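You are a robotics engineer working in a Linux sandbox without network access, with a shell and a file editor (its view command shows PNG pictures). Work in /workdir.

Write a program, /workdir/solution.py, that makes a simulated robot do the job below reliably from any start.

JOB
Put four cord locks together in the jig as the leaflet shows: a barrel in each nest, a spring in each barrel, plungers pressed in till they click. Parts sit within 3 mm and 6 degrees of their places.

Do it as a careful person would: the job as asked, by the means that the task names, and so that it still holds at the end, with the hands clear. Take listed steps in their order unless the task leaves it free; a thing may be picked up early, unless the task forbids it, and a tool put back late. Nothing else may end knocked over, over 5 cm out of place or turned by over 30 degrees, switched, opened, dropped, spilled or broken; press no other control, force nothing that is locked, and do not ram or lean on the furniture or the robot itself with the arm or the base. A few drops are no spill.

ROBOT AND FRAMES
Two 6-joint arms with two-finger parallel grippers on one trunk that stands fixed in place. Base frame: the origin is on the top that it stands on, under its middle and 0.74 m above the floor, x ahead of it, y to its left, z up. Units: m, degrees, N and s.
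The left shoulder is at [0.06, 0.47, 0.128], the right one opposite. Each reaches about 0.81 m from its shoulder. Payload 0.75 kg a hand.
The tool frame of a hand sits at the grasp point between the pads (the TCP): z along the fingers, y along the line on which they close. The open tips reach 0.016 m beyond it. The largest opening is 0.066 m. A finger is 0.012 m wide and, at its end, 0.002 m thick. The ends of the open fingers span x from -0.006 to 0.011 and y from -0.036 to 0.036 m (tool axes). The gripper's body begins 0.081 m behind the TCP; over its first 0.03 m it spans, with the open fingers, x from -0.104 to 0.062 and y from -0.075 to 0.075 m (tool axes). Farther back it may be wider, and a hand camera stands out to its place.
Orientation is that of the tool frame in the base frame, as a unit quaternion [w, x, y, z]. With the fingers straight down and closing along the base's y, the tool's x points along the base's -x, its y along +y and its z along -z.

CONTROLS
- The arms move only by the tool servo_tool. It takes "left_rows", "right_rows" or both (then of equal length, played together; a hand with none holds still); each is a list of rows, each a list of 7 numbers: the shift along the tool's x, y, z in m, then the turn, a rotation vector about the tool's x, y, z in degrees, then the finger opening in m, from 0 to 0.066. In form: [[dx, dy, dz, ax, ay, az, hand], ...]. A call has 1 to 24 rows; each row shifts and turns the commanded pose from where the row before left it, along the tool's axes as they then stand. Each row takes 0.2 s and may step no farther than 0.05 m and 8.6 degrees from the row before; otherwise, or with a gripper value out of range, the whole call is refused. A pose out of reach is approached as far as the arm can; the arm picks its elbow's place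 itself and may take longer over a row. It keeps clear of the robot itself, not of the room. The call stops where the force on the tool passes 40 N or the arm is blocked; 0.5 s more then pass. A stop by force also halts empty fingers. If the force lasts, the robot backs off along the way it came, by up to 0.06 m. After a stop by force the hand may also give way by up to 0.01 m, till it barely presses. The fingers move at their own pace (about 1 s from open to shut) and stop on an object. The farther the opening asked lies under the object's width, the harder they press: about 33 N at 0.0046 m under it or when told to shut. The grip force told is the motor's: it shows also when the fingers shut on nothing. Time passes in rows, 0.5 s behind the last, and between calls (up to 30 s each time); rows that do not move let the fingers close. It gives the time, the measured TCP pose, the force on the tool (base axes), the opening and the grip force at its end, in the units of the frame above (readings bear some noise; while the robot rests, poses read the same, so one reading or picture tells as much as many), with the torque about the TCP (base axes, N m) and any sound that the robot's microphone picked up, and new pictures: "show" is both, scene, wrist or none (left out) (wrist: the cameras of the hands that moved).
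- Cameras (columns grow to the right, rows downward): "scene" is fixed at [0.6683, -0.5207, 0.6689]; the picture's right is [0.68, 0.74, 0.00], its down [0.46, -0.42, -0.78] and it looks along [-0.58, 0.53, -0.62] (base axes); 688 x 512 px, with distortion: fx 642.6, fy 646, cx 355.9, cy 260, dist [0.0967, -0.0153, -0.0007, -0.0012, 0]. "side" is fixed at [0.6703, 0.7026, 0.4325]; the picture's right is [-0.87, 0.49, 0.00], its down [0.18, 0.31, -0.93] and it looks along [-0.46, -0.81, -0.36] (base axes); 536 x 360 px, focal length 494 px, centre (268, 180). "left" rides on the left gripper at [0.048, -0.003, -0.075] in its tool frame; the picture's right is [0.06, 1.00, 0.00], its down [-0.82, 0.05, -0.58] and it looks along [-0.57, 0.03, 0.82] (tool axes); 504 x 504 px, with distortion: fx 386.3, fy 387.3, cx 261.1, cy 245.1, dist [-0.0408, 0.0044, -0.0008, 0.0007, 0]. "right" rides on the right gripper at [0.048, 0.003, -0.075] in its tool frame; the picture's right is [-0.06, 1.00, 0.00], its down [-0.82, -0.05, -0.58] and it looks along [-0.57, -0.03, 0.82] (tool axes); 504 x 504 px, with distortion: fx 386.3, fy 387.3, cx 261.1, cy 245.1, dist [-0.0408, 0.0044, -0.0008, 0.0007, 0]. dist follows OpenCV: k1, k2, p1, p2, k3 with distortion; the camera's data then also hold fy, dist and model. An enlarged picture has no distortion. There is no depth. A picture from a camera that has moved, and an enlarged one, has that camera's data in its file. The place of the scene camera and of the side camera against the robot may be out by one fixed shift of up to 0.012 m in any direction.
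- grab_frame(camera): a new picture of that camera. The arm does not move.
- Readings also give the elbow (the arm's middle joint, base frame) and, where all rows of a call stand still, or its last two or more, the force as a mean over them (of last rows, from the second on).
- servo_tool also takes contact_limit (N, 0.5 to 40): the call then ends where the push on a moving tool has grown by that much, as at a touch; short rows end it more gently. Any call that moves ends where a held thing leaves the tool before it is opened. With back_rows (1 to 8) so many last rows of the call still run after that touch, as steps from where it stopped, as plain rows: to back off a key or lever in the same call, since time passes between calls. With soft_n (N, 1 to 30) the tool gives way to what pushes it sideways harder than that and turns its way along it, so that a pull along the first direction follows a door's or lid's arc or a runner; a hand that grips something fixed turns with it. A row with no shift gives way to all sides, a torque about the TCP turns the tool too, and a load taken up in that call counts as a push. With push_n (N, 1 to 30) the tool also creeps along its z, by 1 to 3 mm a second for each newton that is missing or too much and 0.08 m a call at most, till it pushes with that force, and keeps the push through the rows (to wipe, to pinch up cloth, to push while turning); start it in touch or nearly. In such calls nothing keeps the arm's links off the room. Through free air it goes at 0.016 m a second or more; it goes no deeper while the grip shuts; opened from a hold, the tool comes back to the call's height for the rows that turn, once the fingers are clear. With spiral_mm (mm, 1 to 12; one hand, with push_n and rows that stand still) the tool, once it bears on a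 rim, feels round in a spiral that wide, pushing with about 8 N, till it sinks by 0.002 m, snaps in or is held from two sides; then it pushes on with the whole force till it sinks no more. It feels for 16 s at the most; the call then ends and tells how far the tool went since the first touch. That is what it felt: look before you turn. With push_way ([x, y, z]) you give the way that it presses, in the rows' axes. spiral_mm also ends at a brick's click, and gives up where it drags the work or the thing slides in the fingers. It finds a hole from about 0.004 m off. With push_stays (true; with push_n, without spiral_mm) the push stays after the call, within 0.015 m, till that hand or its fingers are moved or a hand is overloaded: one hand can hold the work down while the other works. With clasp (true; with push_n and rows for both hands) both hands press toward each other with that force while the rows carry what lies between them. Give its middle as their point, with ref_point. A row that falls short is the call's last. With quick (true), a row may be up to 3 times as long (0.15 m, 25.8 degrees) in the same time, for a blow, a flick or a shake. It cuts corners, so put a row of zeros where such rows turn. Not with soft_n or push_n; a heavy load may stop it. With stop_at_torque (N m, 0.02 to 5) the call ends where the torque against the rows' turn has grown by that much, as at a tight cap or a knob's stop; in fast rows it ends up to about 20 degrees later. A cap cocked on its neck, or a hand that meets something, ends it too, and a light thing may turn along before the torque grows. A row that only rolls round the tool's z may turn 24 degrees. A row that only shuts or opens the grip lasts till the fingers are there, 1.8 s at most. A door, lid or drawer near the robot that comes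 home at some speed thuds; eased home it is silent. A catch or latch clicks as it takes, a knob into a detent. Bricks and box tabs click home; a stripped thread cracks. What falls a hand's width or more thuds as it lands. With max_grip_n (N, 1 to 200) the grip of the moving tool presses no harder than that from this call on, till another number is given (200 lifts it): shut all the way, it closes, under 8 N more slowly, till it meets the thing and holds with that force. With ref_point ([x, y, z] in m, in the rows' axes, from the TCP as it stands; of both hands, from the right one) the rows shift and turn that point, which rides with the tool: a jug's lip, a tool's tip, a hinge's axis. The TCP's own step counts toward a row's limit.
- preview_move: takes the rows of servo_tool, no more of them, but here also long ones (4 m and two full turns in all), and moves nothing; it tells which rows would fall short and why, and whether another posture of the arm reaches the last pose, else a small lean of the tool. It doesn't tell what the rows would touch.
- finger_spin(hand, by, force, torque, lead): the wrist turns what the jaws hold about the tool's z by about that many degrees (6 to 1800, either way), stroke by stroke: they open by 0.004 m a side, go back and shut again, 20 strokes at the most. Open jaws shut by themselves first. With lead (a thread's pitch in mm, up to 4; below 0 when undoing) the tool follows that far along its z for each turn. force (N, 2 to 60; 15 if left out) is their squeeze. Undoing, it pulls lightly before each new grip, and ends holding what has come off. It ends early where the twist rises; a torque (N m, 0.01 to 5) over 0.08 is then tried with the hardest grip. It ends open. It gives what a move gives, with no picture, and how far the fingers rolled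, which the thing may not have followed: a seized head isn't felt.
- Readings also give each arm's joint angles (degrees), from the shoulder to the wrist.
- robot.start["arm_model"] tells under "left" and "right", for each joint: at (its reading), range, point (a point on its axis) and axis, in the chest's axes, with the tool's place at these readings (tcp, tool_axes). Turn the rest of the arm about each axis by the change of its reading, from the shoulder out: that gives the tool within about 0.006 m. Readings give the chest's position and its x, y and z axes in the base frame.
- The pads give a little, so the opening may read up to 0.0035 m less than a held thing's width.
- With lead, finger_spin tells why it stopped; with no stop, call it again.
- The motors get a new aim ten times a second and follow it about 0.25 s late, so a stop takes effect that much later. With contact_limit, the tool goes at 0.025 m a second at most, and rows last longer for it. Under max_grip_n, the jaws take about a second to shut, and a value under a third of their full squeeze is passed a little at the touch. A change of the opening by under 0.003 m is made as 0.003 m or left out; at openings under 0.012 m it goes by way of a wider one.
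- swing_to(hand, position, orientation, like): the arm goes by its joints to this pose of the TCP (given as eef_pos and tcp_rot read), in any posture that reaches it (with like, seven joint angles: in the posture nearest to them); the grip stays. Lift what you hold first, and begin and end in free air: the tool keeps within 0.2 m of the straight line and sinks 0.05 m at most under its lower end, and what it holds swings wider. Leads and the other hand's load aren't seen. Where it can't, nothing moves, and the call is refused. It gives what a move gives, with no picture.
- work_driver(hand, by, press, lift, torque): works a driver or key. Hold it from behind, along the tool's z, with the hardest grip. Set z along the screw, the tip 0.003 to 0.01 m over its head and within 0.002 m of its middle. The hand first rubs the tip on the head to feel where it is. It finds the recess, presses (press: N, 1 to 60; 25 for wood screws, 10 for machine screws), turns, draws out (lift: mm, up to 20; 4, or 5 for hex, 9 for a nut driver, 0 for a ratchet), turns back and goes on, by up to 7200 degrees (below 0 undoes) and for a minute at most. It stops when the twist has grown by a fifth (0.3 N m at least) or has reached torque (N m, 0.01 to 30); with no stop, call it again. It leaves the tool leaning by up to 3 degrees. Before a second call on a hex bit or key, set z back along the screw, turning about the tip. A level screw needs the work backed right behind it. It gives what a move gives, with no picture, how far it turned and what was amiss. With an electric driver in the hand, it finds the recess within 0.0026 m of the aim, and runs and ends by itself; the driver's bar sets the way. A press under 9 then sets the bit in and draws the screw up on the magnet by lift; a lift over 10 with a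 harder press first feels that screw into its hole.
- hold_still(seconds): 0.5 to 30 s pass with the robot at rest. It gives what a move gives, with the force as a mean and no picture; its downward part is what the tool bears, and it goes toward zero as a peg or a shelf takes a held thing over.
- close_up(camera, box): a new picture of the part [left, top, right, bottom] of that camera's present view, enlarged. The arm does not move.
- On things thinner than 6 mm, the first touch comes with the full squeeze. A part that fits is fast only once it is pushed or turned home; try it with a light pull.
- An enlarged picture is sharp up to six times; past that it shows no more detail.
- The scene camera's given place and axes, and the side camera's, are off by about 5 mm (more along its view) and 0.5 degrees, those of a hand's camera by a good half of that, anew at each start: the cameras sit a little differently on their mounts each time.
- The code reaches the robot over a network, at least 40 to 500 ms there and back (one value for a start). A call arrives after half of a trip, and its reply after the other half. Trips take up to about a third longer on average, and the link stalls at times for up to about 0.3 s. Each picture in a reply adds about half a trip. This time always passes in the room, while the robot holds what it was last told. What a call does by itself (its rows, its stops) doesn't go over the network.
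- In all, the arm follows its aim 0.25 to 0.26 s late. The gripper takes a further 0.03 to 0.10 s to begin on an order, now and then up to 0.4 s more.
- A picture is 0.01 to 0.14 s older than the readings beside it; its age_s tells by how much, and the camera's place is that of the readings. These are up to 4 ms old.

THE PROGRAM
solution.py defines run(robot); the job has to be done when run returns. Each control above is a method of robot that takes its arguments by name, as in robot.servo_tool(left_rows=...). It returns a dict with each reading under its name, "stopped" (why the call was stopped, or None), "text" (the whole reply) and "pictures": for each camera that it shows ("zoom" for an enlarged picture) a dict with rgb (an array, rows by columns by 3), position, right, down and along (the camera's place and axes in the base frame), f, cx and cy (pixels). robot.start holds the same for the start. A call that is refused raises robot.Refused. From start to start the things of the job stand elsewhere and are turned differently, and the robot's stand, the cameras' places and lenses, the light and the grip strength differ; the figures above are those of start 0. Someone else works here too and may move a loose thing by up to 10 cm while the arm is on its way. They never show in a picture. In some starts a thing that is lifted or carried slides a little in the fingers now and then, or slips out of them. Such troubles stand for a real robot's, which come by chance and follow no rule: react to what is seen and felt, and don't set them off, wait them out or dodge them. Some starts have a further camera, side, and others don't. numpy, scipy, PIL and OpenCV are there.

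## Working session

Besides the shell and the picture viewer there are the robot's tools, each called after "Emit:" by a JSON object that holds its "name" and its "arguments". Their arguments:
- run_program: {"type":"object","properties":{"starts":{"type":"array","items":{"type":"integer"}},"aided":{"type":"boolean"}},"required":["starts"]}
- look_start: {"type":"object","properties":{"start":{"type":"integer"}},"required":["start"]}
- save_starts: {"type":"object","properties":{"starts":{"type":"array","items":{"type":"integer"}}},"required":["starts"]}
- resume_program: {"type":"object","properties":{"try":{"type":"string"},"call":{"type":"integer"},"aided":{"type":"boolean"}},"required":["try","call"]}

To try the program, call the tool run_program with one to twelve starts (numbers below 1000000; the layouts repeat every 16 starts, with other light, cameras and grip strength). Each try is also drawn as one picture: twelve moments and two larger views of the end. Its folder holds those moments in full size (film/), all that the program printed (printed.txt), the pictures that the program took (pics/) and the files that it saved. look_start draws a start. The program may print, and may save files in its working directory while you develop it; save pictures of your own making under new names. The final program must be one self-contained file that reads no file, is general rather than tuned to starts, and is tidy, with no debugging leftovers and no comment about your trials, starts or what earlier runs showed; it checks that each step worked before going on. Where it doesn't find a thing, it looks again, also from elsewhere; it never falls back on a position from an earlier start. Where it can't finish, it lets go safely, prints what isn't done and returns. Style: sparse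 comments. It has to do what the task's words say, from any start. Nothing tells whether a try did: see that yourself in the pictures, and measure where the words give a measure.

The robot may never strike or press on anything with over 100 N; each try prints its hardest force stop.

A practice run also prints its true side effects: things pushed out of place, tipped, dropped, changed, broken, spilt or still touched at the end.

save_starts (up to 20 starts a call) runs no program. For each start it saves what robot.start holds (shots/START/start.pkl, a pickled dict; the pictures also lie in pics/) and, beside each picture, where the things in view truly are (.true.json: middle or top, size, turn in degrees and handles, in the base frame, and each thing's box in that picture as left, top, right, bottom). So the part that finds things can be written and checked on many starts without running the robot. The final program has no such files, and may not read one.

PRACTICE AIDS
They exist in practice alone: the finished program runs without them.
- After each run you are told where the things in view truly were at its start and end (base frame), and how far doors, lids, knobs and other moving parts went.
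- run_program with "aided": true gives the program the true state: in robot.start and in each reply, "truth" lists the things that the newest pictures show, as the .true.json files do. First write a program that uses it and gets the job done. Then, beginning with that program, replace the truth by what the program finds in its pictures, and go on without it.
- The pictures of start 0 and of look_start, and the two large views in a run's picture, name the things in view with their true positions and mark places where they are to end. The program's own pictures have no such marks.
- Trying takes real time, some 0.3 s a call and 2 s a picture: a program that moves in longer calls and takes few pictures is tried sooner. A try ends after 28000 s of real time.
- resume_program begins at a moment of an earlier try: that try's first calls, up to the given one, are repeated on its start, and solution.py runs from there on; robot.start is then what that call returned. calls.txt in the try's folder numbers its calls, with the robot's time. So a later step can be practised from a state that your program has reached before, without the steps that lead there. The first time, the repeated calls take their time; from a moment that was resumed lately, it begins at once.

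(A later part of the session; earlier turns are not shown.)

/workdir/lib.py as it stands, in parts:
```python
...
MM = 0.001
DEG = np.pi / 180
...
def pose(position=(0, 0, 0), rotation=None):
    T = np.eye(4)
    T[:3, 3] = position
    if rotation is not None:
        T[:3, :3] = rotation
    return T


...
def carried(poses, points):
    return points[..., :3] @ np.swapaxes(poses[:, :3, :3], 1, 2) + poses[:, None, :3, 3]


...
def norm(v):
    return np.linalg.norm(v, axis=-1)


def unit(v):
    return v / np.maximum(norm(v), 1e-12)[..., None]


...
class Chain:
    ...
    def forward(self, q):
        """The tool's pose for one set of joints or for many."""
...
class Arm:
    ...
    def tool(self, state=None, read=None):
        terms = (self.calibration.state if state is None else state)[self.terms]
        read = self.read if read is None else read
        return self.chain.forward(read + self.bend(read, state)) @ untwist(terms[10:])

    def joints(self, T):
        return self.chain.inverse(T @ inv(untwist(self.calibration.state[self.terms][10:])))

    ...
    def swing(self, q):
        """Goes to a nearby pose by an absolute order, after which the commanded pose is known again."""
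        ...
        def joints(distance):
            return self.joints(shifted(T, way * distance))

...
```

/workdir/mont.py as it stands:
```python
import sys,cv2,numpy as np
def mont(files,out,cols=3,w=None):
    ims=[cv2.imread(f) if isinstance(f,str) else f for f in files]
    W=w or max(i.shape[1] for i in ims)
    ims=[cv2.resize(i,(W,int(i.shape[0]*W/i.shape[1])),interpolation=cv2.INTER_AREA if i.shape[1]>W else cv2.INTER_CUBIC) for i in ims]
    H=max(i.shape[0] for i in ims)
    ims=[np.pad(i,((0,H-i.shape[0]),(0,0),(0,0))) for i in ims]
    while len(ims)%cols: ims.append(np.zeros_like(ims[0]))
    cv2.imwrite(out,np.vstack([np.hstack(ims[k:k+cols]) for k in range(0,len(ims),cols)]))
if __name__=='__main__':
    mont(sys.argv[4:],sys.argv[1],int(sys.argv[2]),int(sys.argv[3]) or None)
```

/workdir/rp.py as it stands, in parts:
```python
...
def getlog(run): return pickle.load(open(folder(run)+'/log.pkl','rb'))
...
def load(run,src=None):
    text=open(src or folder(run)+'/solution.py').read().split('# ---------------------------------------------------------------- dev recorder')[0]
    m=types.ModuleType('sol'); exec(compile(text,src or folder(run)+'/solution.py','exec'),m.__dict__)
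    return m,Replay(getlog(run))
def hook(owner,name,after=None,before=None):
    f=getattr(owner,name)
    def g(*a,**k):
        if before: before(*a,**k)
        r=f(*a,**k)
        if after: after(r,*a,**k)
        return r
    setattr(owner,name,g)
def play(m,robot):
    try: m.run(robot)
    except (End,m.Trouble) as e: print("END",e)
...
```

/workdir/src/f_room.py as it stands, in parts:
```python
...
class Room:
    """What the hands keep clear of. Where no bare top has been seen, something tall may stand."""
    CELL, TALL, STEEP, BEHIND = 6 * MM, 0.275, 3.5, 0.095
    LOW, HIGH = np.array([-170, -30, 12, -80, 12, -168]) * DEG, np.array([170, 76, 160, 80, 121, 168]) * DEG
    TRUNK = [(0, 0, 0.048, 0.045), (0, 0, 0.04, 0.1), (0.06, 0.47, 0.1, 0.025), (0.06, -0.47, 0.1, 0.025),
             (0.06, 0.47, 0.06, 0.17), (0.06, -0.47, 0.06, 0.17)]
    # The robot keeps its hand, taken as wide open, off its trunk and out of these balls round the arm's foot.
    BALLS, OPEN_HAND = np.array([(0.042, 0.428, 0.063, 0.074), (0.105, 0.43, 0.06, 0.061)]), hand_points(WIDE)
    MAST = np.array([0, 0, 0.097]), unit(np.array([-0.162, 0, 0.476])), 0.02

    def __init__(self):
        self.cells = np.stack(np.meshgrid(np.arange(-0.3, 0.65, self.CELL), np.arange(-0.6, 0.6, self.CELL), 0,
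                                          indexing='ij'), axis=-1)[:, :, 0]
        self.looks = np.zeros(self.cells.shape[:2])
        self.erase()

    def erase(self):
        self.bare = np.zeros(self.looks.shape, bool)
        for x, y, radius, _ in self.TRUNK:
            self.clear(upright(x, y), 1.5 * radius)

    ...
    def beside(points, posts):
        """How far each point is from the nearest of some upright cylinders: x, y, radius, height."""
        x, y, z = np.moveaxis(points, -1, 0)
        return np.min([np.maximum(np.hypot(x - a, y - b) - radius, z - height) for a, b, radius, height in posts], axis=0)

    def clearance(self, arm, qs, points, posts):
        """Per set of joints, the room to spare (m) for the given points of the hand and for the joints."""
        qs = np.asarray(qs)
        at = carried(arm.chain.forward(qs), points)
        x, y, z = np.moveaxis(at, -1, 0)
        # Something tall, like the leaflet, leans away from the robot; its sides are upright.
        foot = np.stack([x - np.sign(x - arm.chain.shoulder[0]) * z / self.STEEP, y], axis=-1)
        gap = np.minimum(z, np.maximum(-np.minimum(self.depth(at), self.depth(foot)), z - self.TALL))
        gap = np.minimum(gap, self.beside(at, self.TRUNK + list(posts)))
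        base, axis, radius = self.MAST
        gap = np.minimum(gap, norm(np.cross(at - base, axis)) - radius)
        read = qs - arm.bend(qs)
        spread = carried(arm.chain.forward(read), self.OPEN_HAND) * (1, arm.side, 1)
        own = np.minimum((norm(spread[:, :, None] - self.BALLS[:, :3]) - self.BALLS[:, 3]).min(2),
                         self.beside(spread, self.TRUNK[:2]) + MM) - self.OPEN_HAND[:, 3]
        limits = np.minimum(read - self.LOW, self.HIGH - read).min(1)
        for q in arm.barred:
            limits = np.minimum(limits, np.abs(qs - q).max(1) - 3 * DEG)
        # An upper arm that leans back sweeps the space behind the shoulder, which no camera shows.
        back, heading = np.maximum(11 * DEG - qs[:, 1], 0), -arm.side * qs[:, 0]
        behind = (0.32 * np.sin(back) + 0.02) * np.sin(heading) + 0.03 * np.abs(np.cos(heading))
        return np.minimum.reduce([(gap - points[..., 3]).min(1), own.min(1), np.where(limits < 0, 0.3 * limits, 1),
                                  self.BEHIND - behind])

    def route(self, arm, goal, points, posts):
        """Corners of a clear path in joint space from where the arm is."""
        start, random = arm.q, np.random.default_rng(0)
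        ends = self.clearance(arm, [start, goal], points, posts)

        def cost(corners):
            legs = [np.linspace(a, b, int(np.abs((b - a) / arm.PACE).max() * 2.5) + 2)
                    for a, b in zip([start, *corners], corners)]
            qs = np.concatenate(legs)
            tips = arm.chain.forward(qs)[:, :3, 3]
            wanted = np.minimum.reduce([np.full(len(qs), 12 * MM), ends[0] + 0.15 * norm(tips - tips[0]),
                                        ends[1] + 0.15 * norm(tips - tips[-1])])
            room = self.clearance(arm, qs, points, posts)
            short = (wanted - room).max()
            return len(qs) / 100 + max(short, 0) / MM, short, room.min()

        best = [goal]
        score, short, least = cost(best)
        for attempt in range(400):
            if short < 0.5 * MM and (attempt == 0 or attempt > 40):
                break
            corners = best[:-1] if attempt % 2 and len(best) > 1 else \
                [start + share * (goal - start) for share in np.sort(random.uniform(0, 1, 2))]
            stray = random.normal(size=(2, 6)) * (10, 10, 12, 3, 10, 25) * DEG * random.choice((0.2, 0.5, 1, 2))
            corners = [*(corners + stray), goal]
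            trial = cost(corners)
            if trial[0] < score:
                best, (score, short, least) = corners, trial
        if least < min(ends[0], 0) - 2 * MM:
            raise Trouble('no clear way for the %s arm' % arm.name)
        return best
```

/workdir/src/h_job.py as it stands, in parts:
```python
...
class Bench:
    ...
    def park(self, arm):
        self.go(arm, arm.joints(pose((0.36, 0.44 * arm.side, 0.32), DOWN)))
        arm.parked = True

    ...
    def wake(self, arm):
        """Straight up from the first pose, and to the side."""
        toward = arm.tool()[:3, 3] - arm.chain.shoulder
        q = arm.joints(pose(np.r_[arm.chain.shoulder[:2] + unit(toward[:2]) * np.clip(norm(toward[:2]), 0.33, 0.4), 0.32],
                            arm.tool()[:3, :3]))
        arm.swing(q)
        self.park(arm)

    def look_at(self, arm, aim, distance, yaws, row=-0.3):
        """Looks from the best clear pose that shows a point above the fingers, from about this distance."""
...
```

View /workdir/tmp/o.png

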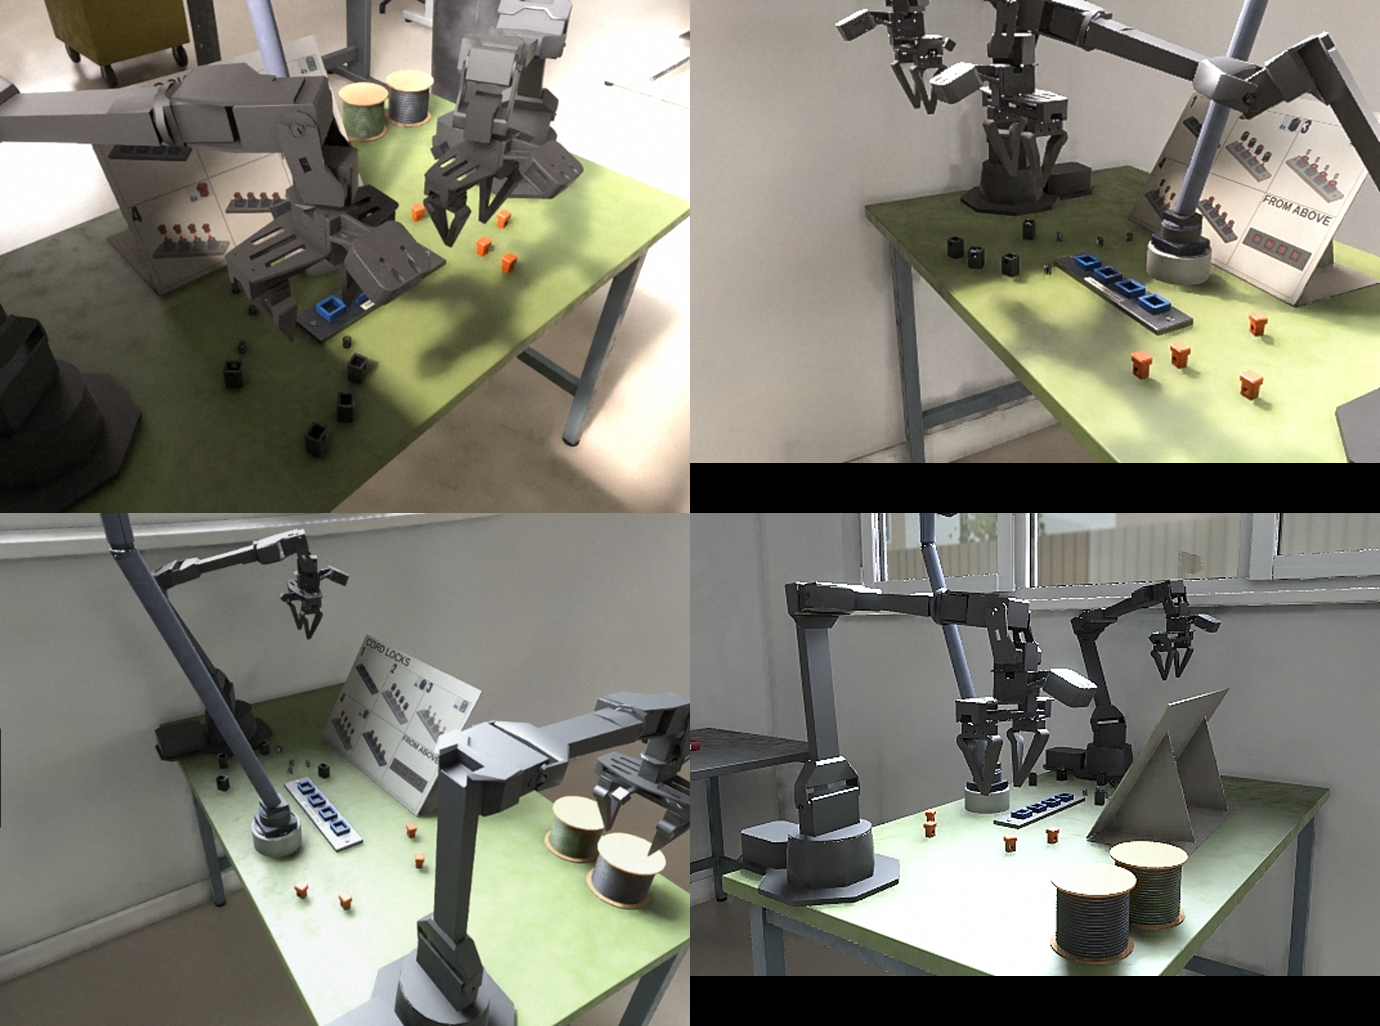

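```bash
cd /workdir && cat > tmp/st.py <<'EOF'
from rp import *
import glob,os
for k in range(16):
    s=pickle.load(open(f'shots/{k}/start.pkl','rb')); print(k,s['left_eef_pos'],s['right_eef_pos'],s['left_tcp_rot'],s['right_tcp_rot'])
for r in (17,21,22,24,25,27,28,36):
    s=getlog(f'017_start{r}')[0][2]; print(r,r%16,s['left_eef_pos'],s['right_eef_pos'])
EOF
./py tmp/st.py
```

```text
0 [0.2899, 0.013, 0.2146] [0.3298, -0.2567, 0.2648] [-0.004, 0.0, 1.0, 0.007] [-0.005, 0.002, 1.0, -0.003]
1 [0.3445, 0.3602, 0.2582] [0.3956, -0.47, 0.2046] [-0.003, 0.0, 1.0, 0.002] [-0.005, 0.001, 1.0, -0.001]
2 [0.2904, 0.3013, 0.3074] [0.396, -0.4706, 0.2045] [-0.003, 0.0, 1.0, 0.002] [-0.004, -0.001, 1.0, -0.001]
3 [0.3512, 0.0441, 0.2146] [0.3254, -0.2621, 0.2536] [-0.004, 0.0, 1.0, 0.006] [-0.004, 0.003, 1.0, -0.003]
4 [0.3693, 0.3863, 0.3073] [0.3957, -0.4691, 0.2041] [-0.004, 0.0, 1.0, 0.001] [-0.006, 0.001, 1.0, 0.001]
5 [0.2838, 0.3082, 0.3244] [0.3957, -0.4693, 0.2046] [-0.003, 0.001, 1.0, 0.003] [-0.005, -0.001, 1.0, 0.0]
6 [0.3435, 0.0869, 0.2147] [0.306, -0.1776, 0.292] [-0.004, 0.001, 1.0, 0.006] [-0.004, 0.0, 1.0, -0.003]
7 [0.2904, 0.0015, 0.2147] [0.3561, -0.3016, 0.2707] [-0.003, 0.0, 1.0, 0.006] [-0.004, -0.001, 1.0, -0.003]
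8 [0.3295, 0.4548, 0.3265] [0.3956, -0.4705, 0.2045] [-0.003, -0.001, 1.0, -0.001] [-0.005, 0.0, 1.0, -0.001]
9 [0.3204, 0.3578, 0.2728] [0.3958, -0.4698, 0.2043] [-0.003, 0.001, 1.0, 0.003] [-0.005, -0.002, 1.0, -0.001]
10 [0.3954, 0.4707, 0.2045] [0.3847, -0.4563, 0.3114] [-0.005, 0.0, 1.0, -0.001] [-0.004, -0.001, 1.0, -0.002]
11 [0.3967, 0.4704, 0.2627] [0.3078, -0.2837, 0.2681] [-0.004, 0.001, 1.0, -0.001] [-0.005, -0.001, 1.0, -0.004]
12 [0.2628, 0.3899, 0.2925] [0.3961, -0.4693, 0.2045] [-0.003, 0.0, 1.0, 0.002] [-0.005, -0.001, 1.0, 0.001]
13 [0.3482, 0.0664, 0.2149] [0.3748, -0.2861, 0.2453] [-0.004, 0.0, 1.0, 0.006] [-0.003, -0.001, 1.0, -0.003]
14 [0.3359, 0.1137, 0.2157] [0.3095, -0.1731, 0.2904] [-0.003, 0.0, 1.0, 0.005] [-0.002, 0.0, 1.0, -0.004]
15 [0.2895, 0.018, 0.2151] [0.3354, -0.2496, 0.267] [-0.003, 0.0, 1.0, 0.005] [-0.004, -0.001, 1.0, -0.003]
17 1 [0.3388, 0.3851, 0.2717] [0.2898, 0.0099, 0.2162]
21 5 [0.3101, 0.4678, 0.273] [0.3958, -0.4694, 0.2047]
22 6 [0.3516, 0.0436, 0.2132] [0.307, -0.1774, 0.2423]
24 8 [0.2882, 0.3035, 0.3265] [0.3958, -0.4706, 0.2048]
25 9 [0.3342, 0.4124, 0.3265] [0.3959, -0.4699, 0.2044]
27 11 [0.2901, 0.0103, 0.2137] [0.3651, -0.4154, 0.2663]
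28 12 [0.3309, 0.5025, 0.2967] [0.396, -0.4691, 0.2045]
36 4 [0.3147, 0.3543, 0.2921] [0.3956, -0.4693, 0.2041]
```

```bash
cd /workdir && python3 - <<'EOF'
import re
p='src/f_room.py'; s=open(p).read()
s=s.replace("CELL, TALL, STEEP, BEHIND = 6 * MM, 0.275, 3.5, 0.095","CELL, TALL, STEEP, BEHIND, SIDE = 6 * MM, 0.275, 3.5, 0.095, 0.555")
s=s.replace("""        gap = np.minimum(gap, self.beside(at, self.TRUNK + list(posts)))
""","""        gap = np.minimum.reduce([gap, self.SIDE - np.abs(y), self.beside(at, self.TRUNK + list(posts))])
""")
s=s.replace("""        self.looks = np.zeros(self.cells.shape[:2])
        self.erase()""","""        self.looks, self.random = np.zeros(self.cells.shape[:2]), np.random.default_rng(0)
        self.erase()""")
s=s.replace("start, random = arm.q, np.random.default_rng(0)","start, random = arm.q, self.random")
s=s.replace("""(attempt == 0 or attempt > 40):
                break
            corners = best[:-1] if attempt % 2 and len(best) > 1 else \\
                [start + share * (goal - start) for share in np.sort(random.uniform(0, 1, 2))]
            stray = random.normal(size=(2, 6)) * (10, 10, 12, 3, 10, 25) * DEG * random.choice((0.2, 0.5, 1, 2))
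            corners = [*(corners + stray), goal]
""","""(attempt == 0 or attempt > 80):
                break
            corners = start + np.sort(random.uniform(0, 1, 2))[:, None] * (goal - start)
            if len(best) > 1:
                corners += (best[:-1] - corners) * random.choice((0, 0.8, 1))
            stray = random.normal(size=(2, 6)) * (10, 10, 12, 3, 10, 25) * DEG * random.choice((0.1, 0.3, 0.6, 1.5))
            corners = [*(corners + stray), goal]
""")
s=s.replace('''"""What the hands keep clear of. Where no bare top has been seen, something tall may stand."""''','''"""What the hands keep clear of. Where no bare top has been seen, something tall may stand;
    beyond the shoulders there may be a wall."""''')
open(p,'w').write(s)
p='src/h_job.py'; s=open(p).read()
old=s[s.index('        """Straight up from the first pose, and to the side."""'):s.index("        self.park(arm)\n\n    def look_at")]
new='''        """Up from the first pose, and to the side."""
        toward = (arm.tool()[:3, 3] - arm.chain.shoulder)[:2]
        x, y = arm.chain.shoulder[:2] + unit(toward) * np.clip(norm(toward), 0.33, 0.4)
        arm.swing(arm.joints(pose((x, np.clip(y, -0.44, 0.44), 0.32), arm.tool()[:3, :3])))
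'''
s=s.replace(old,new)
open(p,'w').write(s)
EOF
./build.sh
cat > tmp/rt.py <<'EOF'
# replay old run with its own source; at each route() call also run the new router on the same state and compare
from rp import *
import sys,lib as new,copy
m,robot=load(sys.argv[1]); m.note=lambda *a:None
rows=[]
def after(r,room,arm,goal,points,posts):
    R=new.Room(); R.bare,R.inside=room.bare,room.inside; R.random=np.random.default_rng(len(rows))
    def info(c):
        qs=np.concatenate([np.linspace(a,b,12) for a,b in zip([arm.q,*c],c)])
        P=m.carried(arm.chain.forward(qs),points)
        return sum(np.abs((b-a)/arm.PACE).max() for a,b in zip([arm.q,*c],c)),np.abs(P[...,1]).max()*1000,R.clearance(arm,qs,points,posts).min()*1000
    t=time.time()
    try: c=R.route(arm,goal,points,posts); b=info(c)
    except new.Trouble as e: b=(np.nan,)*3
    rows.append((robot.n,len(r),*info(r),*b,time.time()-t))
    if len(r)>1: print(np.array(rows[-1]),flush=True)
hook(m.Room,'route',after)
play(m,robot)
print(np.nanmean(rows,axis=0),len(rows))
EOF
(./py tmp/rt.py 017_start16 > tmp/a.txt 2>&1 &) ; ./py tmp/rt.py 017_start12 > tmp/b.txt 2>&1; sleep 5; cat tmp/a.txt tmp/b.txt
```

```text
1668 lib.py
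[ 25.     3.    20.2  514.77  18.86  19.28 514.77  18.53   0.36]
[ 29.     3.    18.22 515.79  17.41  17.44 515.79  18.37   0.36]
[ 52.     3.    12.49 209.45  16.72  11.56 209.45  16.72   0.3 ]
[ 61.     3.    23.1  515.28  12.28  34.9  515.28  13.56   0.65]
[ 65.     3.    19.38 517.03  23.02  17.65 517.03  12.25   0.43]
[  82.      3.     36.25  655.25 -109.89   17.83  499.05   14.68    0.33]
[ 85.     3.    23.09 543.25   1.75  17.88 543.25   1.75   0.39]
[ 88.     3.    22.99 540.19   4.81  21.49 540.19   4.81   0.42]
[ 91.     3.    29.54 542.05   2.95  17.65 542.05   2.95   0.37]
[ 94.     3.    33.63 523.72  14.34  16.76 523.72  12.81   0.37]
[247.     3.    22.9  499.24  12.68  18.99 499.24  13.36   0.38]
[252.     3.    24.53 495.22  25.54  17.41 495.22  19.21   0.34]
[272.     3.    15.55 157.4   15.23  15.15 157.4   12.69   0.35]
[292.     3.    18.1  494.66  20.47  17.48 494.66  20.47   0.35]
[297.     3.    27.85 495.39  23.84  25.05 495.39  16.81   0.39]
[343.     3.    21.63 203.27  20.07  14.06 203.27  10.58   0.37]
[363.     3.     8.17 204.51  13.49   8.73 204.51  18.23   0.34]
[424.     3.    30.26 494.91  16.08  20.79 494.91  19.24   0.5 ]
[431.     3.    12.06 497.57  12.08  10.71 497.57  14.18   0.35]
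All four cord locks are put together.
[219.23   1.59  13.47 304.46  17.59  12.23 302.02  19.15   0.12] 64
[ 15.     3.     6.85 143.82  14.54   4.46 155.05  15.28   0.24]
[ 18.     3.    10.09 164.77  19.73   9.33 164.77  16.29   0.26]
[ 27.     3.    41.48 515.19  14.04  18.8  515.19  16.32   0.35]
[ 33.     3.    18.9  514.17  24.99  19.36 514.17  13.54   0.35]
[ 53.     3.     9.44 242.66  12.     9.36 242.66  13.96   0.22]
[ 65.     3.    14.37 515.15  16.07  14.37 515.15  13.24   0.33]
[ 67.     3.    31.16 508.62  23.64  18.63 508.62  20.09   0.38]
[140.     3.    24.14 330.81  14.99  21.45 330.81  16.8    0.42]
[245.     3.    13.7  337.86  17.79   8.9  334.17  17.58   0.27]
[401.     3.    33.77 368.6   16.67  32.65 368.6   12.45   0.64]
[422.     3.    34.83 609.13 -64.13  17.95 494.69  11.91   0.67]
[430.     3.    22.73 518.45  26.55  12.54 497.64  18.48   0.42]
[478.     3.    27.93 254.46  19.26  13.03 246.93  12.37   0.38]
[499.     3.    24.7  246.37  16.14  14.67 246.37  16.14   0.45]
[570.     3.    19.82 322.05   7.27  11.66 291.01   7.27   0.36]
[621.     3.    20.64 500.13  18.48  19.51 500.13  19.44   0.52]
All four cord locks are put together.
[218.98   1.52  13.76 293.69  17.56  12.02 291.    18.26   0.11] 62
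```

Emit:
{"name": "run_program", "arguments": {"starts": [34,50,16,12,19,23,26,29,31,33], "aided": true}}

```text
start 34: the program ran to its end; ended at 1114 s after 799 calls; force stops 0; side effects: none; picture: runs/018_start34/film.png
truly, at the start (base frame, m): cord lock barrel middle [-0.006, 0.318, 0.016], turned -109.0 degrees; steel spring middle [0.101, 0.315, 0.008], turned -78.0 degrees; cord lock barrel middle [-0.028, 0.149, 0.016], turned -60.0 degrees; steel spring middle [0.053, 0.137, 0.008], turned -58.0 degrees; cord lock barrel middle [0.043, 0.29, 0.016], turned -78.0 degrees; steel spring middle [0.195, 0.199, 0.008], turned -68.0 degrees; cord lock barrel middle [0.057, 0.23, 0.016], turned -106.0 degrees; steel spring middle [0.207, 0.294, 0.008], turned -87.0 degrees; cord lock plunger middle [-0.043, -0.066, 0.014], turned -126.0 degrees; cord lock plunger middle [0.05, -0.129, 0.014], turned -91.0 degrees; cord lock plunger middle [0.237, -0.164, 0.014], turned -71.0 degrees; cord lock plunger middle [0.163, -0.184, 0.014], turned -82.0 degrees; shock cord reel middle [0.5, -0.43, 0.043], turned 30.0 degrees; shock cord reel middle [0.52, -0.31, 0.043], turned 154.0 degrees
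truly, at the end (base frame, m): cord lock barrel middle [0.124, 0.068, 0.026], turned -90.0 degrees; cord lock barrel middle [0.124, 0.124, 0.026], turned 90.0 degrees; cord lock barrel middle [0.124, 0.012, 0.026], turned 90.0 degrees; cord lock barrel middle [0.124, -0.044, 0.026], turned -90.0 degrees; cord lock plunger middle [0.124, -0.044, 0.043], turned 90.0 degrees; cord lock plunger middle [0.124, 0.068, 0.043], turned -91.0 degrees; cord lock plunger middle [0.124, 0.124, 0.043], turned -90.0 degrees; cord lock plunger middle [0.124, 0.012, 0.043], turned -90.0 degrees; shock cord reel middle [0.5, -0.43, 0.043], turned 30.0 degrees; shock cord reel middle [0.52, -0.31, 0.043], turned 154.0 degrees
All four cord locks are put together.

start 50: the program ran to its end; ended at 1032 s after 736 calls; force stops 0; side effects: none; picture: runs/018_start50/film.png
truly, at the start (base frame, m): cord lock barrel middle [-0.006, 0.318, 0.016], turned -109.0 degrees; steel spring middle [0.101, 0.315, 0.008], turned -78.0 degrees; cord lock barrel middle [-0.028, 0.149, 0.016], turned -60.0 degrees; steel spring middle [0.053, 0.137, 0.008], turned -59.0 degrees; cord lock barrel middle [0.043, 0.29, 0.016], turned -78.0 degrees; steel spring middle [0.195, 0.199, 0.008], turned -68.0 degrees; cord lock barrel middle [0.057, 0.23, 0.016], turned -106.0 degrees; steel spring middle [0.208, 0.294, 0.008], turned -87.0 degrees; cord lock plunger middle [-0.043, -0.066, 0.014], turned -126.0 degrees; cord lock plunger middle [0.05, -0.129, 0.014], turned -91.0 degrees; cord lock plunger middle [0.237, -0.164, 0.014], turned -71.0 degrees; cord lock plunger middle [0.163, -0.184, 0.014], turned -82.0 degrees; leaflet middle [0.389, 0.012, 0.133], turned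 -86.0 degrees; shock cord reel middle [0.52, -0.31, 0.043], turned 154.0 degrees
truly, at the end (base frame, m): cord lock barrel middle [0.124, 0.124, 0.026], turned 90.0 degrees; cord lock barrel middle [0.124, -0.044, 0.026], turned -90.0 degrees; cord lock barrel middle [0.124, 0.068, 0.026], turned 90.0 degrees; cord lock barrel middle [0.124, 0.012, 0.026], turned -90.0 degrees; steel spring middle [0.124, 0.068, 0.021], turned 2.0 degrees; cord lock plunger middle [0.124, -0.044, 0.043], turned 89.0 degrees; cord lock plunger middle [0.124, 0.068, 0.043], turned -90.0 degrees; cord lock plunger middle [0.124, 0.124, 0.043], turned -91.0 degrees; cord lock plunger middle [0.124, 0.012, 0.043], turned -89.0 degrees; shock cord reel middle [0.5, -0.43, 0.043], turned 30.0 degrees; shock cord reel middle [0.52, -0.31, 0.043], turned 154.0 degrees
All four cord locks are put together.

start 16: the program ran to its end; ended at 786 s after 594 calls; force stops 0; side effects: none; picture: runs/018_start16/film.png
truly, at the start (base frame, m): cord lock barrel middle [0.288, -0.237, 0.016], turned 109.0 degrees; steel spring middle [-0.015, -0.148, 0.008], turned 99.0 degrees; cord lock barrel middle [0.276, -0.179, 0.016], turned 135.0 degrees; steel spring middle [0.188, -0.098, 0.008], turned 99.0 degrees; cord lock barrel middle [0.136, -0.252, 0.016], turned 48.0 degrees; steel spring middle [0.043, -0.157, 0.008], turned 91.0 degrees; cord lock barrel middle [0.24, -0.125, 0.016], turned 111.0 degrees; steel spring middle [0.095, -0.213, 0.008], turned 61.0 degrees; cord lock plunger middle [0.238, 0.206, 0.014], turned 92.0 degrees; cord lock plunger middle [0.041, 0.203, 0.014], turned 71.0 degrees; cord lock plunger middle [0.183, 0.211, 0.014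], turned 86.0 degrees; cord lock plunger middle [0.157, 0.299, 0.014], turned 94.0 degrees
truly, at the end (base frame, m): cord lock barrel middle [0.126, -0.074, 0.026], turned 90.0 degrees; cord lock barrel middle [0.126, 0.038, 0.026], turned 90.0 degrees; cord lock barrel middle [0.126, -0.018, 0.026], turned -90.0 degrees; cord lock barrel middle [0.126, 0.094, 0.026], turned 90.0 degrees; cord lock plunger middle [0.126, -0.074, 0.043], turned 89.0 degrees; cord lock plunger middle [0.126, 0.038, 0.043], turned 91.0 degrees; cord lock plunger middle [0.126, -0.018, 0.043], turned 91.0 degrees; cord lock plunger middle [0.126, 0.094, 0.043], turned 91.0 degrees
All four cord locks are put together.

start 12: the program ran to its end; ended at 823 s after 609 calls; force stops 0; side effects: none; picture: runs/018_start12/film.png
truly, at the start (base frame, m): cord lock barrel middle [-0.009, 0.332, 0.016], turned -104.0 degrees; steel spring middle [0.124, 0.221, 0.008], turned -96.0 degrees; cord lock barrel middle [-0.039, 0.239, 0.016], turned -55.0 degrees; steel spring middle [0.176, 0.229, 0.008], turned -113.0 degrees; cord lock barrel middle [0.105, 0.343, 0.016], turned -78.0 degrees; steel spring middle [0.142, 0.329, 0.008], turned -93.0 degrees; cord lock barrel middle [0.193, 0.168, 0.016], turned -71.0 degrees; steel spring middle [0.142, 0.253, 0.008], turned -96.0 degrees; cord lock plunger middle [-0.019, -0.162, 0.014], turned -63.0 degrees; cord lock plunger middle [0.213, -0.206, 0.014], turned -122.0 degrees; cord lock plunger middle [0.25, -0.125, 0.014], turned -100.0 degrees; cord lock plunger middle [0.038, -0.225, 0.014], turned -86.0 degrees; shock cord reel middle [0.5, -0.43, 0.043], turned 30.0 degrees; shock cord reel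 middle [0.52, -0.31, 0.043], turned 154.0 degrees; leaflet middle [0.378, 0.134, 0.133], turned -86.0 degrees
truly, at the end (base frame, m): cord lock barrel middle [0.124, 0.124, 0.026], turned 90.0 degrees; cord lock barrel middle [0.124, 0.068, 0.026], turned -90.0 degrees; steel spring middle [0.124, 0.012, 0.021], turned -9.0 degrees; cord lock barrel middle [0.124, 0.012, 0.026], turned -90.0 degrees; steel spring middle [0.123, 0.124, 0.021], turned 69.0 degrees; cord lock barrel middle [0.124, -0.044, 0.026], turned -90.0 degrees; steel spring middle [0.124, 0.068, 0.021], turned -7.0 degrees; cord lock plunger middle [0.124, 0.012, 0.043], turned -90.0 degrees; cord lock plunger middle [0.124, 0.068, 0.043], turned -90.0 degrees; cord lock plunger middle [0.124, 0.124, 0.043], turned -91.0 degrees; cord lock plunger middle [0.124, -0.044, 0.043], turned -89.0 degrees; shock cord reel middle [0.5, -0.43, 0.043], turned 30.0 degrees; shock cord reel middle [0.52, -0.31, 0.043], turned 154.0 degrees; leaflet middle [0.378, 0.134, 0.133], turned -86.0 degrees
All four cord locks are put together.

start 19: the program ran to its end; ended at 964 s after 605 calls; force stops 0; side effects: none; picture: runs/018_start19/film.png
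truly, at the start (base frame, m): cord lock barrel middle [0.265, -0.283, 0.016], turned 96.0 degrees; steel spring middle [0.058, -0.191, 0.008], turned 62.0 degrees; cord lock barrel middle [0.27, -0.114, 0.016], turned 80.0 degrees; steel spring middle [0.044, -0.102, 0.008], turned 115.0 degrees; cord lock barrel middle [0.235, -0.21, 0.016], turned 64.0 degrees; steel spring middle [-0.034, -0.255, 0.008], turned 66.0 degrees; cord lock barrel middle [0.159, -0.159, 0.016], turned 97.0 degrees; steel spring middle [-0.019, -0.14, 0.008], turned 70.0 degrees; cord lock plunger middle [0.21, 0.202, 0.014], turned 120.0 degrees; cord lock plunger middle [0.191, 0.314, 0.014], turned 121.0 degrees; cord lock plunger middle [0.044, 0.221, 0.014], turned 85.0 degrees; cord lock plunger middle [0.027, 0.289, 0.014], turned 79.0 degrees
truly, at the end (base frame, m): cord lock barrel middle [0.126, -0.074, 0.026], turned -90.0 degrees; steel spring middle [0.127, 0.093, 0.021], turned 161.0 degrees; cord lock barrel middle [0.126, 0.094, 0.026], turned 90.0 degrees; cord lock barrel middle [0.126, -0.018, 0.026], turned 90.0 degrees; cord lock barrel middle [0.126, 0.038, 0.026], turned 90.0 degrees; cord lock plunger middle [0.126, -0.074, 0.043], turned 90.0 degrees; cord lock plunger middle [0.126, 0.038, 0.043], turned 91.0 degrees; cord lock plunger middle [0.126, -0.018, 0.043], turned -89.0 degrees; cord lock plunger middle [0.126, 0.094, 0.043], turned 89.0 degrees
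All four cord locks are put together.

start 23: the program ran to its end; ended at 964 s after 622 calls; force stops 0; side effects: none; picture: runs/018_start23/film.png
truly, at the start (base frame, m): cord lock barrel middle [0.245, -0.272, 0.016], turned 63.0 degrees; steel spring middle [0.035, -0.216, 0.008], turned 118.0 degrees; cord lock barrel middle [0.265, -0.198, 0.016], turned 87.0 degrees; steel spring middle [0.169, -0.217, 0.008], turned 71.0 degrees; cord lock barrel middle [0.182, -0.26, 0.016], turned 60.0 degrees; steel spring middle [0.089, -0.256, 0.008], turned 119.0 degrees; cord lock barrel middle [0.285, -0.079, 0.016], turned 76.0 degrees; steel spring middle [0.135, -0.233, 0.008], turned 120.0 degrees; cord lock plunger middle [0.051, 0.153, 0.014], turned 108.0 degrees; cord lock plunger middle [0.229, 0.144, 0.014], turned 97.0 degrees; cord lock plunger middle [0.172, 0.2, 0.014], turned 89.0 degrees; cord lock plunger middle [0.217, 0.201, 0.014], turned 98.0 degrees
truly, at the end (base frame, m): cord lock barrel middle [0.126, -0.074, 0.026], turned 90.0 degrees; steel spring middle [0.127, 0.038, 0.021], turned -176.0 degrees; cord lock barrel middle [0.126, 0.038, 0.026], turned 90.0 degrees; steel spring middle [0.127, 0.094, 0.021], turned -13.0 degrees; cord lock barrel middle [0.126, -0.018, 0.026], turned -90.0 degrees; steel spring middle [0.126, -0.073, 0.021], turned -150.0 degrees; cord lock barrel middle [0.126, 0.094, 0.026], turned 90.0 degrees; steel spring middle [0.126, -0.017, 0.021], turned -60.0 degrees; cord lock plunger middle [0.126, -0.018, 0.043], turned 91.0 degrees; cord lock plunger middle [0.126, -0.074, 0.043], turned 89.0 degrees; cord lock plunger middle [0.126, 0.038, 0.043], turned 91.0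 degrees; cord lock plunger middle [0.126, 0.094, 0.043], turned 91.0 degrees
All four cord locks are put together.

start 26: the program ran to its end; ended at 818 s after 630 calls; force stops 0; side effects: none; picture: runs/018_start26/film.png
truly, at the start (base frame, m): cord lock barrel middle [0.244, -0.269, 0.016], turned 59.0 degrees; steel spring middle [0.119, -0.215, 0.008], turned 62.0 degrees; cord lock barrel middle [0.274, -0.068, 0.016], turned 84.0 degrees; steel spring middle [0.139, -0.159, 0.008], turned 67.0 degrees; cord lock barrel middle [0.224, -0.176, 0.016], turned 108.0 degrees; steel spring middle [0.123, -0.287, 0.008], turned 56.0 degrees; cord lock barrel middle [0.172, -0.233, 0.016], turned 98.0 degrees; steel spring middle [0.055, -0.175, 0.008], turned 99.0 degrees; cord lock plunger middle [0.064, 0.144, 0.014], turned 94.0 degrees; cord lock plunger middle [0.069, 0.208, 0.014], turned 126.0 degrees; cord lock plunger middle [0.041, 0.091, 0.014], turned 115.0 degrees; cord lock plunger middle [0.227, 0.245, 0.014], turned 69.0 degrees
truly, at the end (base frame, m): cord lock barrel middle [0.126, -0.074, 0.026], turned -90.0 degrees; cord lock barrel middle [0.126, -0.018, 0.026], turned -90.0 degrees; cord lock barrel middle [0.126, 0.094, 0.026], turned 90.0 degrees; cord lock barrel middle [0.126, 0.038, 0.026], turned 90.0 degrees; cord lock plunger middle [0.126, -0.018, 0.043], turned -89.0 degrees; cord lock plunger middle [0.126, 0.038, 0.043], turned 91.0 degrees; cord lock plunger middle [0.126, 0.094, 0.043], turned 91.0 degrees; cord lock plunger middle [0.126, -0.074, 0.043], turned 90.0 degrees
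All four cord locks are put together.

start 29: the program ran to its end; ended at 740 s after 601 calls; force stops 0; side effects: none; picture: runs/018_start29/film.png
truly, at the start (base frame, m): cord lock barrel middle [0.284, -0.167, 0.016], turned 82.0 degrees; steel spring middle [-0.018, -0.203, 0.008], turned 123.0 degrees; cord lock barrel middle [0.206, -0.136, 0.016], turned 75.0 degrees; steel spring middle [0.159, -0.175, 0.008], turned 55.0 degrees; cord lock barrel middle [0.182, -0.263, 0.016], turned 99.0 degrees; steel spring middle [0.122, -0.286, 0.008], turned 114.0 degrees; cord lock barrel middle [0.228, -0.182, 0.016], turned 111.0 degrees; steel spring middle [0.034, -0.211, 0.008], turned 58.0 degrees; cord lock plunger middle [0.062, 0.15, 0.014], turned 106.0 degrees; cord lock plunger middle [0.172, 0.279, 0.014], turned 111.0 degrees; cord lock plunger middle [0.231, 0.133, 0.014], turned 74.0 degrees; cord lock plunger middle [0.191, 0.145, 0.014], turned 88.0 degrees
truly, at the end (base frame, m): cord lock barrel middle [0.126, -0.074, 0.026], turned 90.0 degrees; cord lock barrel middle [0.126, 0.094, 0.026], turned 90.0 degrees; steel spring middle [0.125, 0.093, 0.021], turned -22.0 degrees; cord lock barrel middle [0.126, -0.018, 0.026], turned 90.0 degrees; cord lock barrel middle [0.126, 0.038, 0.026], turned 90.0 degrees; steel spring middle [0.125, -0.017, 0.021], turned -134.0 degrees; cord lock plunger middle [0.126, -0.018, 0.043], turned -90.0 degrees; cord lock plunger middle [0.126, 0.094, 0.043], turned 91.0 degrees; cord lock plunger middle [0.126, -0.074, 0.043], turned 89.0 degrees; cord lock plunger middle [0.126, 0.038, 0.043], turned 90.0 degrees
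All four cord locks are put together.

start 31: the program ran to its end; ended at 842 s after 607 calls; force stops 0; side effects: none; picture: runs/018_start31/film.png
truly, at the start (base frame, m): cord lock barrel middle [0.284, -0.261, 0.016], turned 104.0 degrees; cord lock barrel middle [0.207, -0.089, 0.016], turned 60.0 degrees; steel spring middle [0.097, -0.229, 0.008], turned 98.0 degrees; cord lock barrel middle [0.284, -0.184, 0.016], turned 47.0 degrees; cord lock barrel middle [0.257, -0.087, 0.016], turned 61.0 degrees; steel spring middle [-0.02, -0.206, 0.008], turned 92.0 degrees; cord lock plunger middle [0.046, 0.094, 0.014], turned 115.0 degrees; cord lock plunger middle [0.2, 0.293, 0.014], turned 121.0 degrees; cord lock plunger middle [0.191, 0.198, 0.014], turned 71.0 degrees; cord lock plunger middle [0.146, 0.19, 0.014], turned 100.0 degrees
truly, at the end (base frame, m): cord lock barrel middle [0.126, -0.074, 0.026], turned 90.0 degrees; cord lock barrel middle [0.126, 0.094, 0.026], turned 90.0 degrees; steel spring middle [0.125, 0.038, 0.021], turned -152.0 degrees; cord lock barrel middle [0.126, -0.018, 0.026], turned -90.0 degrees; cord lock barrel middle [0.126, 0.038, 0.026], turned -90.0 degrees; cord lock plunger middle [0.126, 0.038, 0.043], turned 91.0 degrees; cord lock plunger middle [0.126, 0.094, 0.043], turned 91.0 degrees; cord lock plunger middle [0.126, -0.074, 0.043], turned 89.0 degrees; cord lock plunger middle [0.126, -0.018, 0.043], turned 91.0 degrees
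All four cord locks are put together.

start 33: the program ran to its end; ended at 865 s after 666 calls; force stops 0; side effects: none; picture: runs/018_start33/film.png
truly, at the start (base frame, m): cord lock barrel middle [-0.001, 0.338, 0.016], turned -119.0 degrees; steel spring middle [0.056, 0.329, 0.008], turned -99.0 degrees; cord lock barrel middle [-0.018, 0.244, 0.016], turned -91.0 degrees; steel spring middle [0.253, 0.102, 0.008], turned -75.0 degrees; cord lock barrel middle [0.031, 0.188, 0.016], turned -95.0 degrees; steel spring middle [0.208, 0.333, 0.008], turned -79.0 degrees; cord lock barrel middle [0.086, 0.277, 0.016], turned -112.0 degrees; steel spring middle [0.264, 0.177, 0.008], turned -97.0 degrees; cord lock plunger middle [-0.002, -0.17, 0.014], turned -114.0 degrees; cord lock plunger middle [0.178, -0.098, 0.014], turned -92.0 degrees; cord lock plunger middle [0.276, -0.145, 0.014], turned -88.0 degrees; cord lock plunger middle [0.041, -0.09, 0.014], turned -58.0 degrees; shock cord reel middle [0.5, -0.43, 0.043], turned 30.0 degrees; shock cord reel middle [0.52, -0.31, 0.043], turned 154.0 degrees; leaflet middle [0.447, 0.153, 0.133], turned -79.0 degrees
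truly, at the end (base frame, m): cord lock barrel middle [0.124, 0.124, 0.026], turned -90.0 degrees; cord lock barrel middle [0.124, 0.012, 0.026], turned -90.0 degrees; steel spring middle [0.124, -0.044, 0.021], turned 1.0 degrees; cord lock barrel middle [0.124, -0.044, 0.026], turned 90.0 degrees; steel spring middle [0.125, 0.068, 0.021], turned 7.0 degrees; cord lock barrel middle [0.124, 0.068, 0.026], turned 90.0 degrees; steel spring middle [0.124, 0.012, 0.021], turned -131.0 degrees; cord lock plunger middle [0.124, 0.012, 0.043], turned -90.0 degrees; cord lock plunger middle [0.124, 0.124, 0.043], turned -91.0 degrees; cord lock plunger middle [0.124, 0.068, 0.043], turned -90.0 degrees; cord lock plunger middle [0.124, -0.044, 0.043], turned 90.0 degrees; shock cord reel middle [0.5, -0.43, 0.043], turned 30.0 degrees; shock cord reel middle [0.52, -0.31, 0.043], turned 154.0 degrees; leaflet middle [0.447, 0.153, 0.133], turned -79.0 degrees
All four cord locks are put together.
```

```bash
cd /workdir && cp -r src src_v018 && for r in runs/018_*; do echo "== $r"; grep -E "TROUBLE|GONE|lost|set down|pressed" $r/notes.txt | sort | uniq -c | tr '\n' ';'; echo; grep -E "^insert plunger" $r/notes.txt | awk '{printf "%s ", $5}'; echo; python3 - "$r" <<'EOF'
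import pickle,sys,re,collections
log=pickle.load(open(sys.argv[1]+'/log.pkl','rb'))
c=collections.Counter()
for n,k,r in log:
    if isinstance(r,str): c['refused']+=1; continue
    t=r.get('text','')
    for h in re.findall(r'heard:[^\n]*',t): c[h[:50]]+=1
    for w in ('leant','out of reach','would fall short','left the','slid'):
        if w in t: c[w]+=1
print(dict(c))
EOF
done; cat runs/018_start34/printed.txt | tail -5
```

```text
== runs/018_start12
      4 pressed 1;
20.259 22.1124 20.0262 21.4643 
{'heard: snap': 4}
== runs/018_start16
      4 pressed 1;
21.2807 21.6465 20.3665 21.844 
{'heard: snap': 4}
== runs/018_start19
      1 TROUBLE the plunger did not go in;      4 pressed 1;
21.4009 20.857 30.174 21.5069 21.3921 
{'heard: snap': 4}
== runs/018_start23
      1 TROUBLE the barrel did not go in;      1 TROUBLE the plunger is not where it was seen;      4 pressed 1;
21.0154 20.2759 22.1637 21.923 
{'heard: snap': 4}
== runs/018_start26
      1 TROUBLE the jig is not seen;      4 pressed 1;
20.9117 21.5214 21.523 20.945 
{'heard: snap': 4}
== runs/018_start29
      4 pressed 1;
20.9522 20.7327 20.2623 20.5053 
{'heard: snap': 4}
== runs/018_start31
      4 pressed 1;
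21.6278 21.0899 22.0626 21.5595 
{'leant': 2, 'heard: snap': 4}
== runs/018_start33
      1 TROUBLE the spring is not where it was seen;      1 TROUBLE the spring sits too deep in the hand;      4 pressed 1;      1 set down spring [228.   72.   -0.7] 0.0;
21.5304 21.6148 20.9434 19.885 
{'heard: snap': 4}
== runs/018_start34
      1 TROUBLE the barrel did not go in;      1 TROUBLE the barrel is not where it was seen;      4 pressed 1;
21.1425 21.882 20.3036 20.6718 
{'heard: snap': 4}
== runs/018_start50
      1 TROUBLE the grip missed the spring;      1 TROUBLE the jig is not seen;      1 TROUBLE the plunger did not go in;      1 TROUBLE the spring is not where it was seen;      4 pressed 1;
21.9894 21.4926 31.2577 19.9417 21.7163 
{'heard: snap': 4}
All four cord locks are put together.
```

View /workdir/runs/018_start34/film.png

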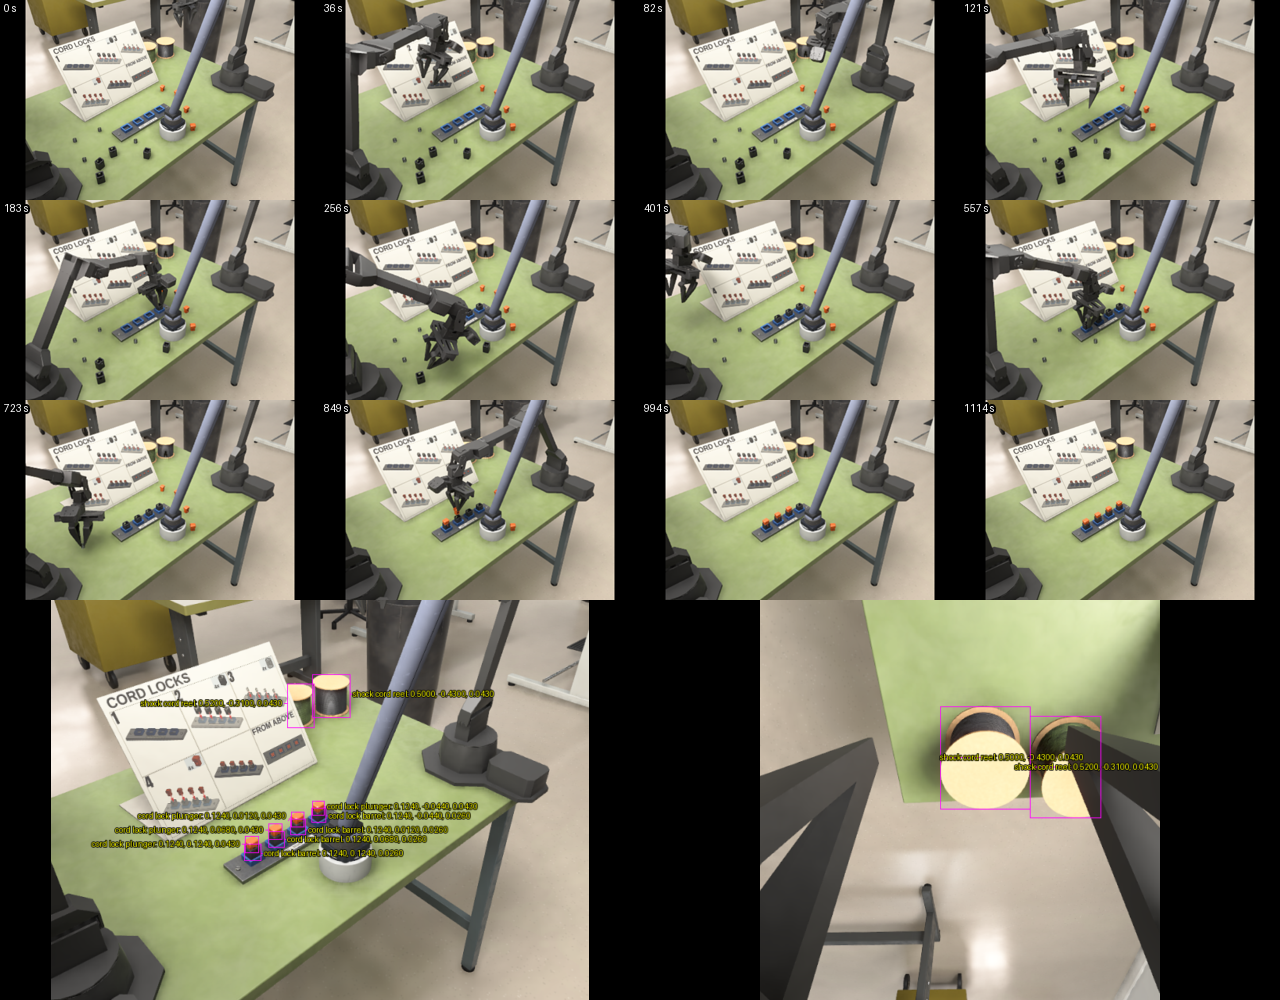

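```bash
cd /workdir && cat > tmp/leant.py <<'EOF'
import pickle,sys,re,glob
for f in sorted(sum([glob.glob(f'runs/{p}*/log.pkl') for p in sys.argv[1:]],[])):
    try: log=pickle.load(open(f,'rb'))
    except Exception: continue
    for i,(n,k,r) in enumerate(log):
        if isinstance(r,str): continue
        t=r.get('text','')
        if 'leant' in t:
            a='left' if 'left_rows' in k else 'right'
            j=t.index('leant'); print(f,i,n,t[max(j-80,0):j+160].replace('\n',' | '),a,r[a+'_eef_pos'],r[a+'_joint angles'],r[a+'_elbow'],r[a+'_ft_force'])
EOF
python3 tmp/leant.py 018 017 016; cat tmp/calls.py
```

```text
runs/016_start3/log.pkl 208 servo_tool t joints allow a turn about the tool's z of: [310.0, -40.0] | the right upper arm leant on something, up to 24 N | chest position: [-0.0001, -0.0001, 0.1279] | chest axes: [[1.0, 0.0, 0.0], [0.0, 1.0, 0.0], [0.0, 0.0, 1.0]] right [0.2478, -0.2819, 0.0836] [47.4, -14.4, 0.0, 134.8, -3.9, 52.8, -136.1] [0.049, -0.482, 0.433] [0.2, 2.7, -0.5]
runs/016_start3/log.pkl 210 servo_tool t joints allow a turn about the tool's z of: [260.0, -80.0] | the right upper arm leant on something, up to 22 N | chest position: [-0.0001, -0.0001, 0.1279] | chest axes: [[1.0, 0.0, 0.0], [0.0, 1.0, 0.0], [0.0, 0.0, 1.0]] right [0.1162, -0.0741, 0.0758] [84.9, 12.8, 0.0, 103.6, -6.9, 62.0, -91.6] [0.0711, -0.346, 0.4069] [-0.1, -2.9, -2.5]
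runs/018_start31/log.pkl 211 servo_tool t joints allow a turn about the tool's z of: [310.0, -40.0] | the right upper arm leant on something, up to 16 N | chest position: [0.0, -0.0001, 0.1281] | chest axes: [[1.0, 0.0, 0.0001], [0.0, 1.0, 0.0], [-0.0001, 0.0, 1.0]] right [0.2656, -0.2688, 0.0818] [50.6, -13.5, 0.0, 135.7, -12.7, 45.5, -136.1] [0.052, -0.48, 0.4341] [2.7, 0.6, 0.6]
runs/018_start31/log.pkl 214 servo_tool t joints allow a turn about the tool's z of: [320.0, -30.0] | the right upper arm leant on something, up to 15 N | chest position: [0.0, -0.0001, 0.1281] | chest axes: [[1.0, 0.0, 0.0], [0.0, 1.0, 0.0], [0.0, 0.0, 1.0]] right [0.2746, -0.2655, 0.0657] [46.0, -6.6, 0.0, 131.0, -4.7, 48.8, -145.7] [0.077, -0.4519, 0.4331] [-0.8, -1.7, -1.6]
from rp import *
import sys
log=getlog(sys.argv[1])
for n in range(int(sys.argv[2]),int(sys.argv[3])+1):
    nm,k,r=log[n]
    if isinstance(r,str): print(n,nm,'refused',r); continue
    hand='left' if 'left_rows' in k or k.get('hand')=='left' or k.get('camera')=='left' else 'right'
    if hand+'_eef_pos' not in r: print(n,nm,hand); continue
    print(n,nm,hand,len(k.get(hand+'_rows',[])),'t',r.get('time_s'),np.array(r[hand+'_eef_pos'])*1000,np.array(r[hand+'_joint angles']),np.array(r[hand+'_ft_force']),r.get(hand+'_opening'),r.get('stopped') or '')
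```

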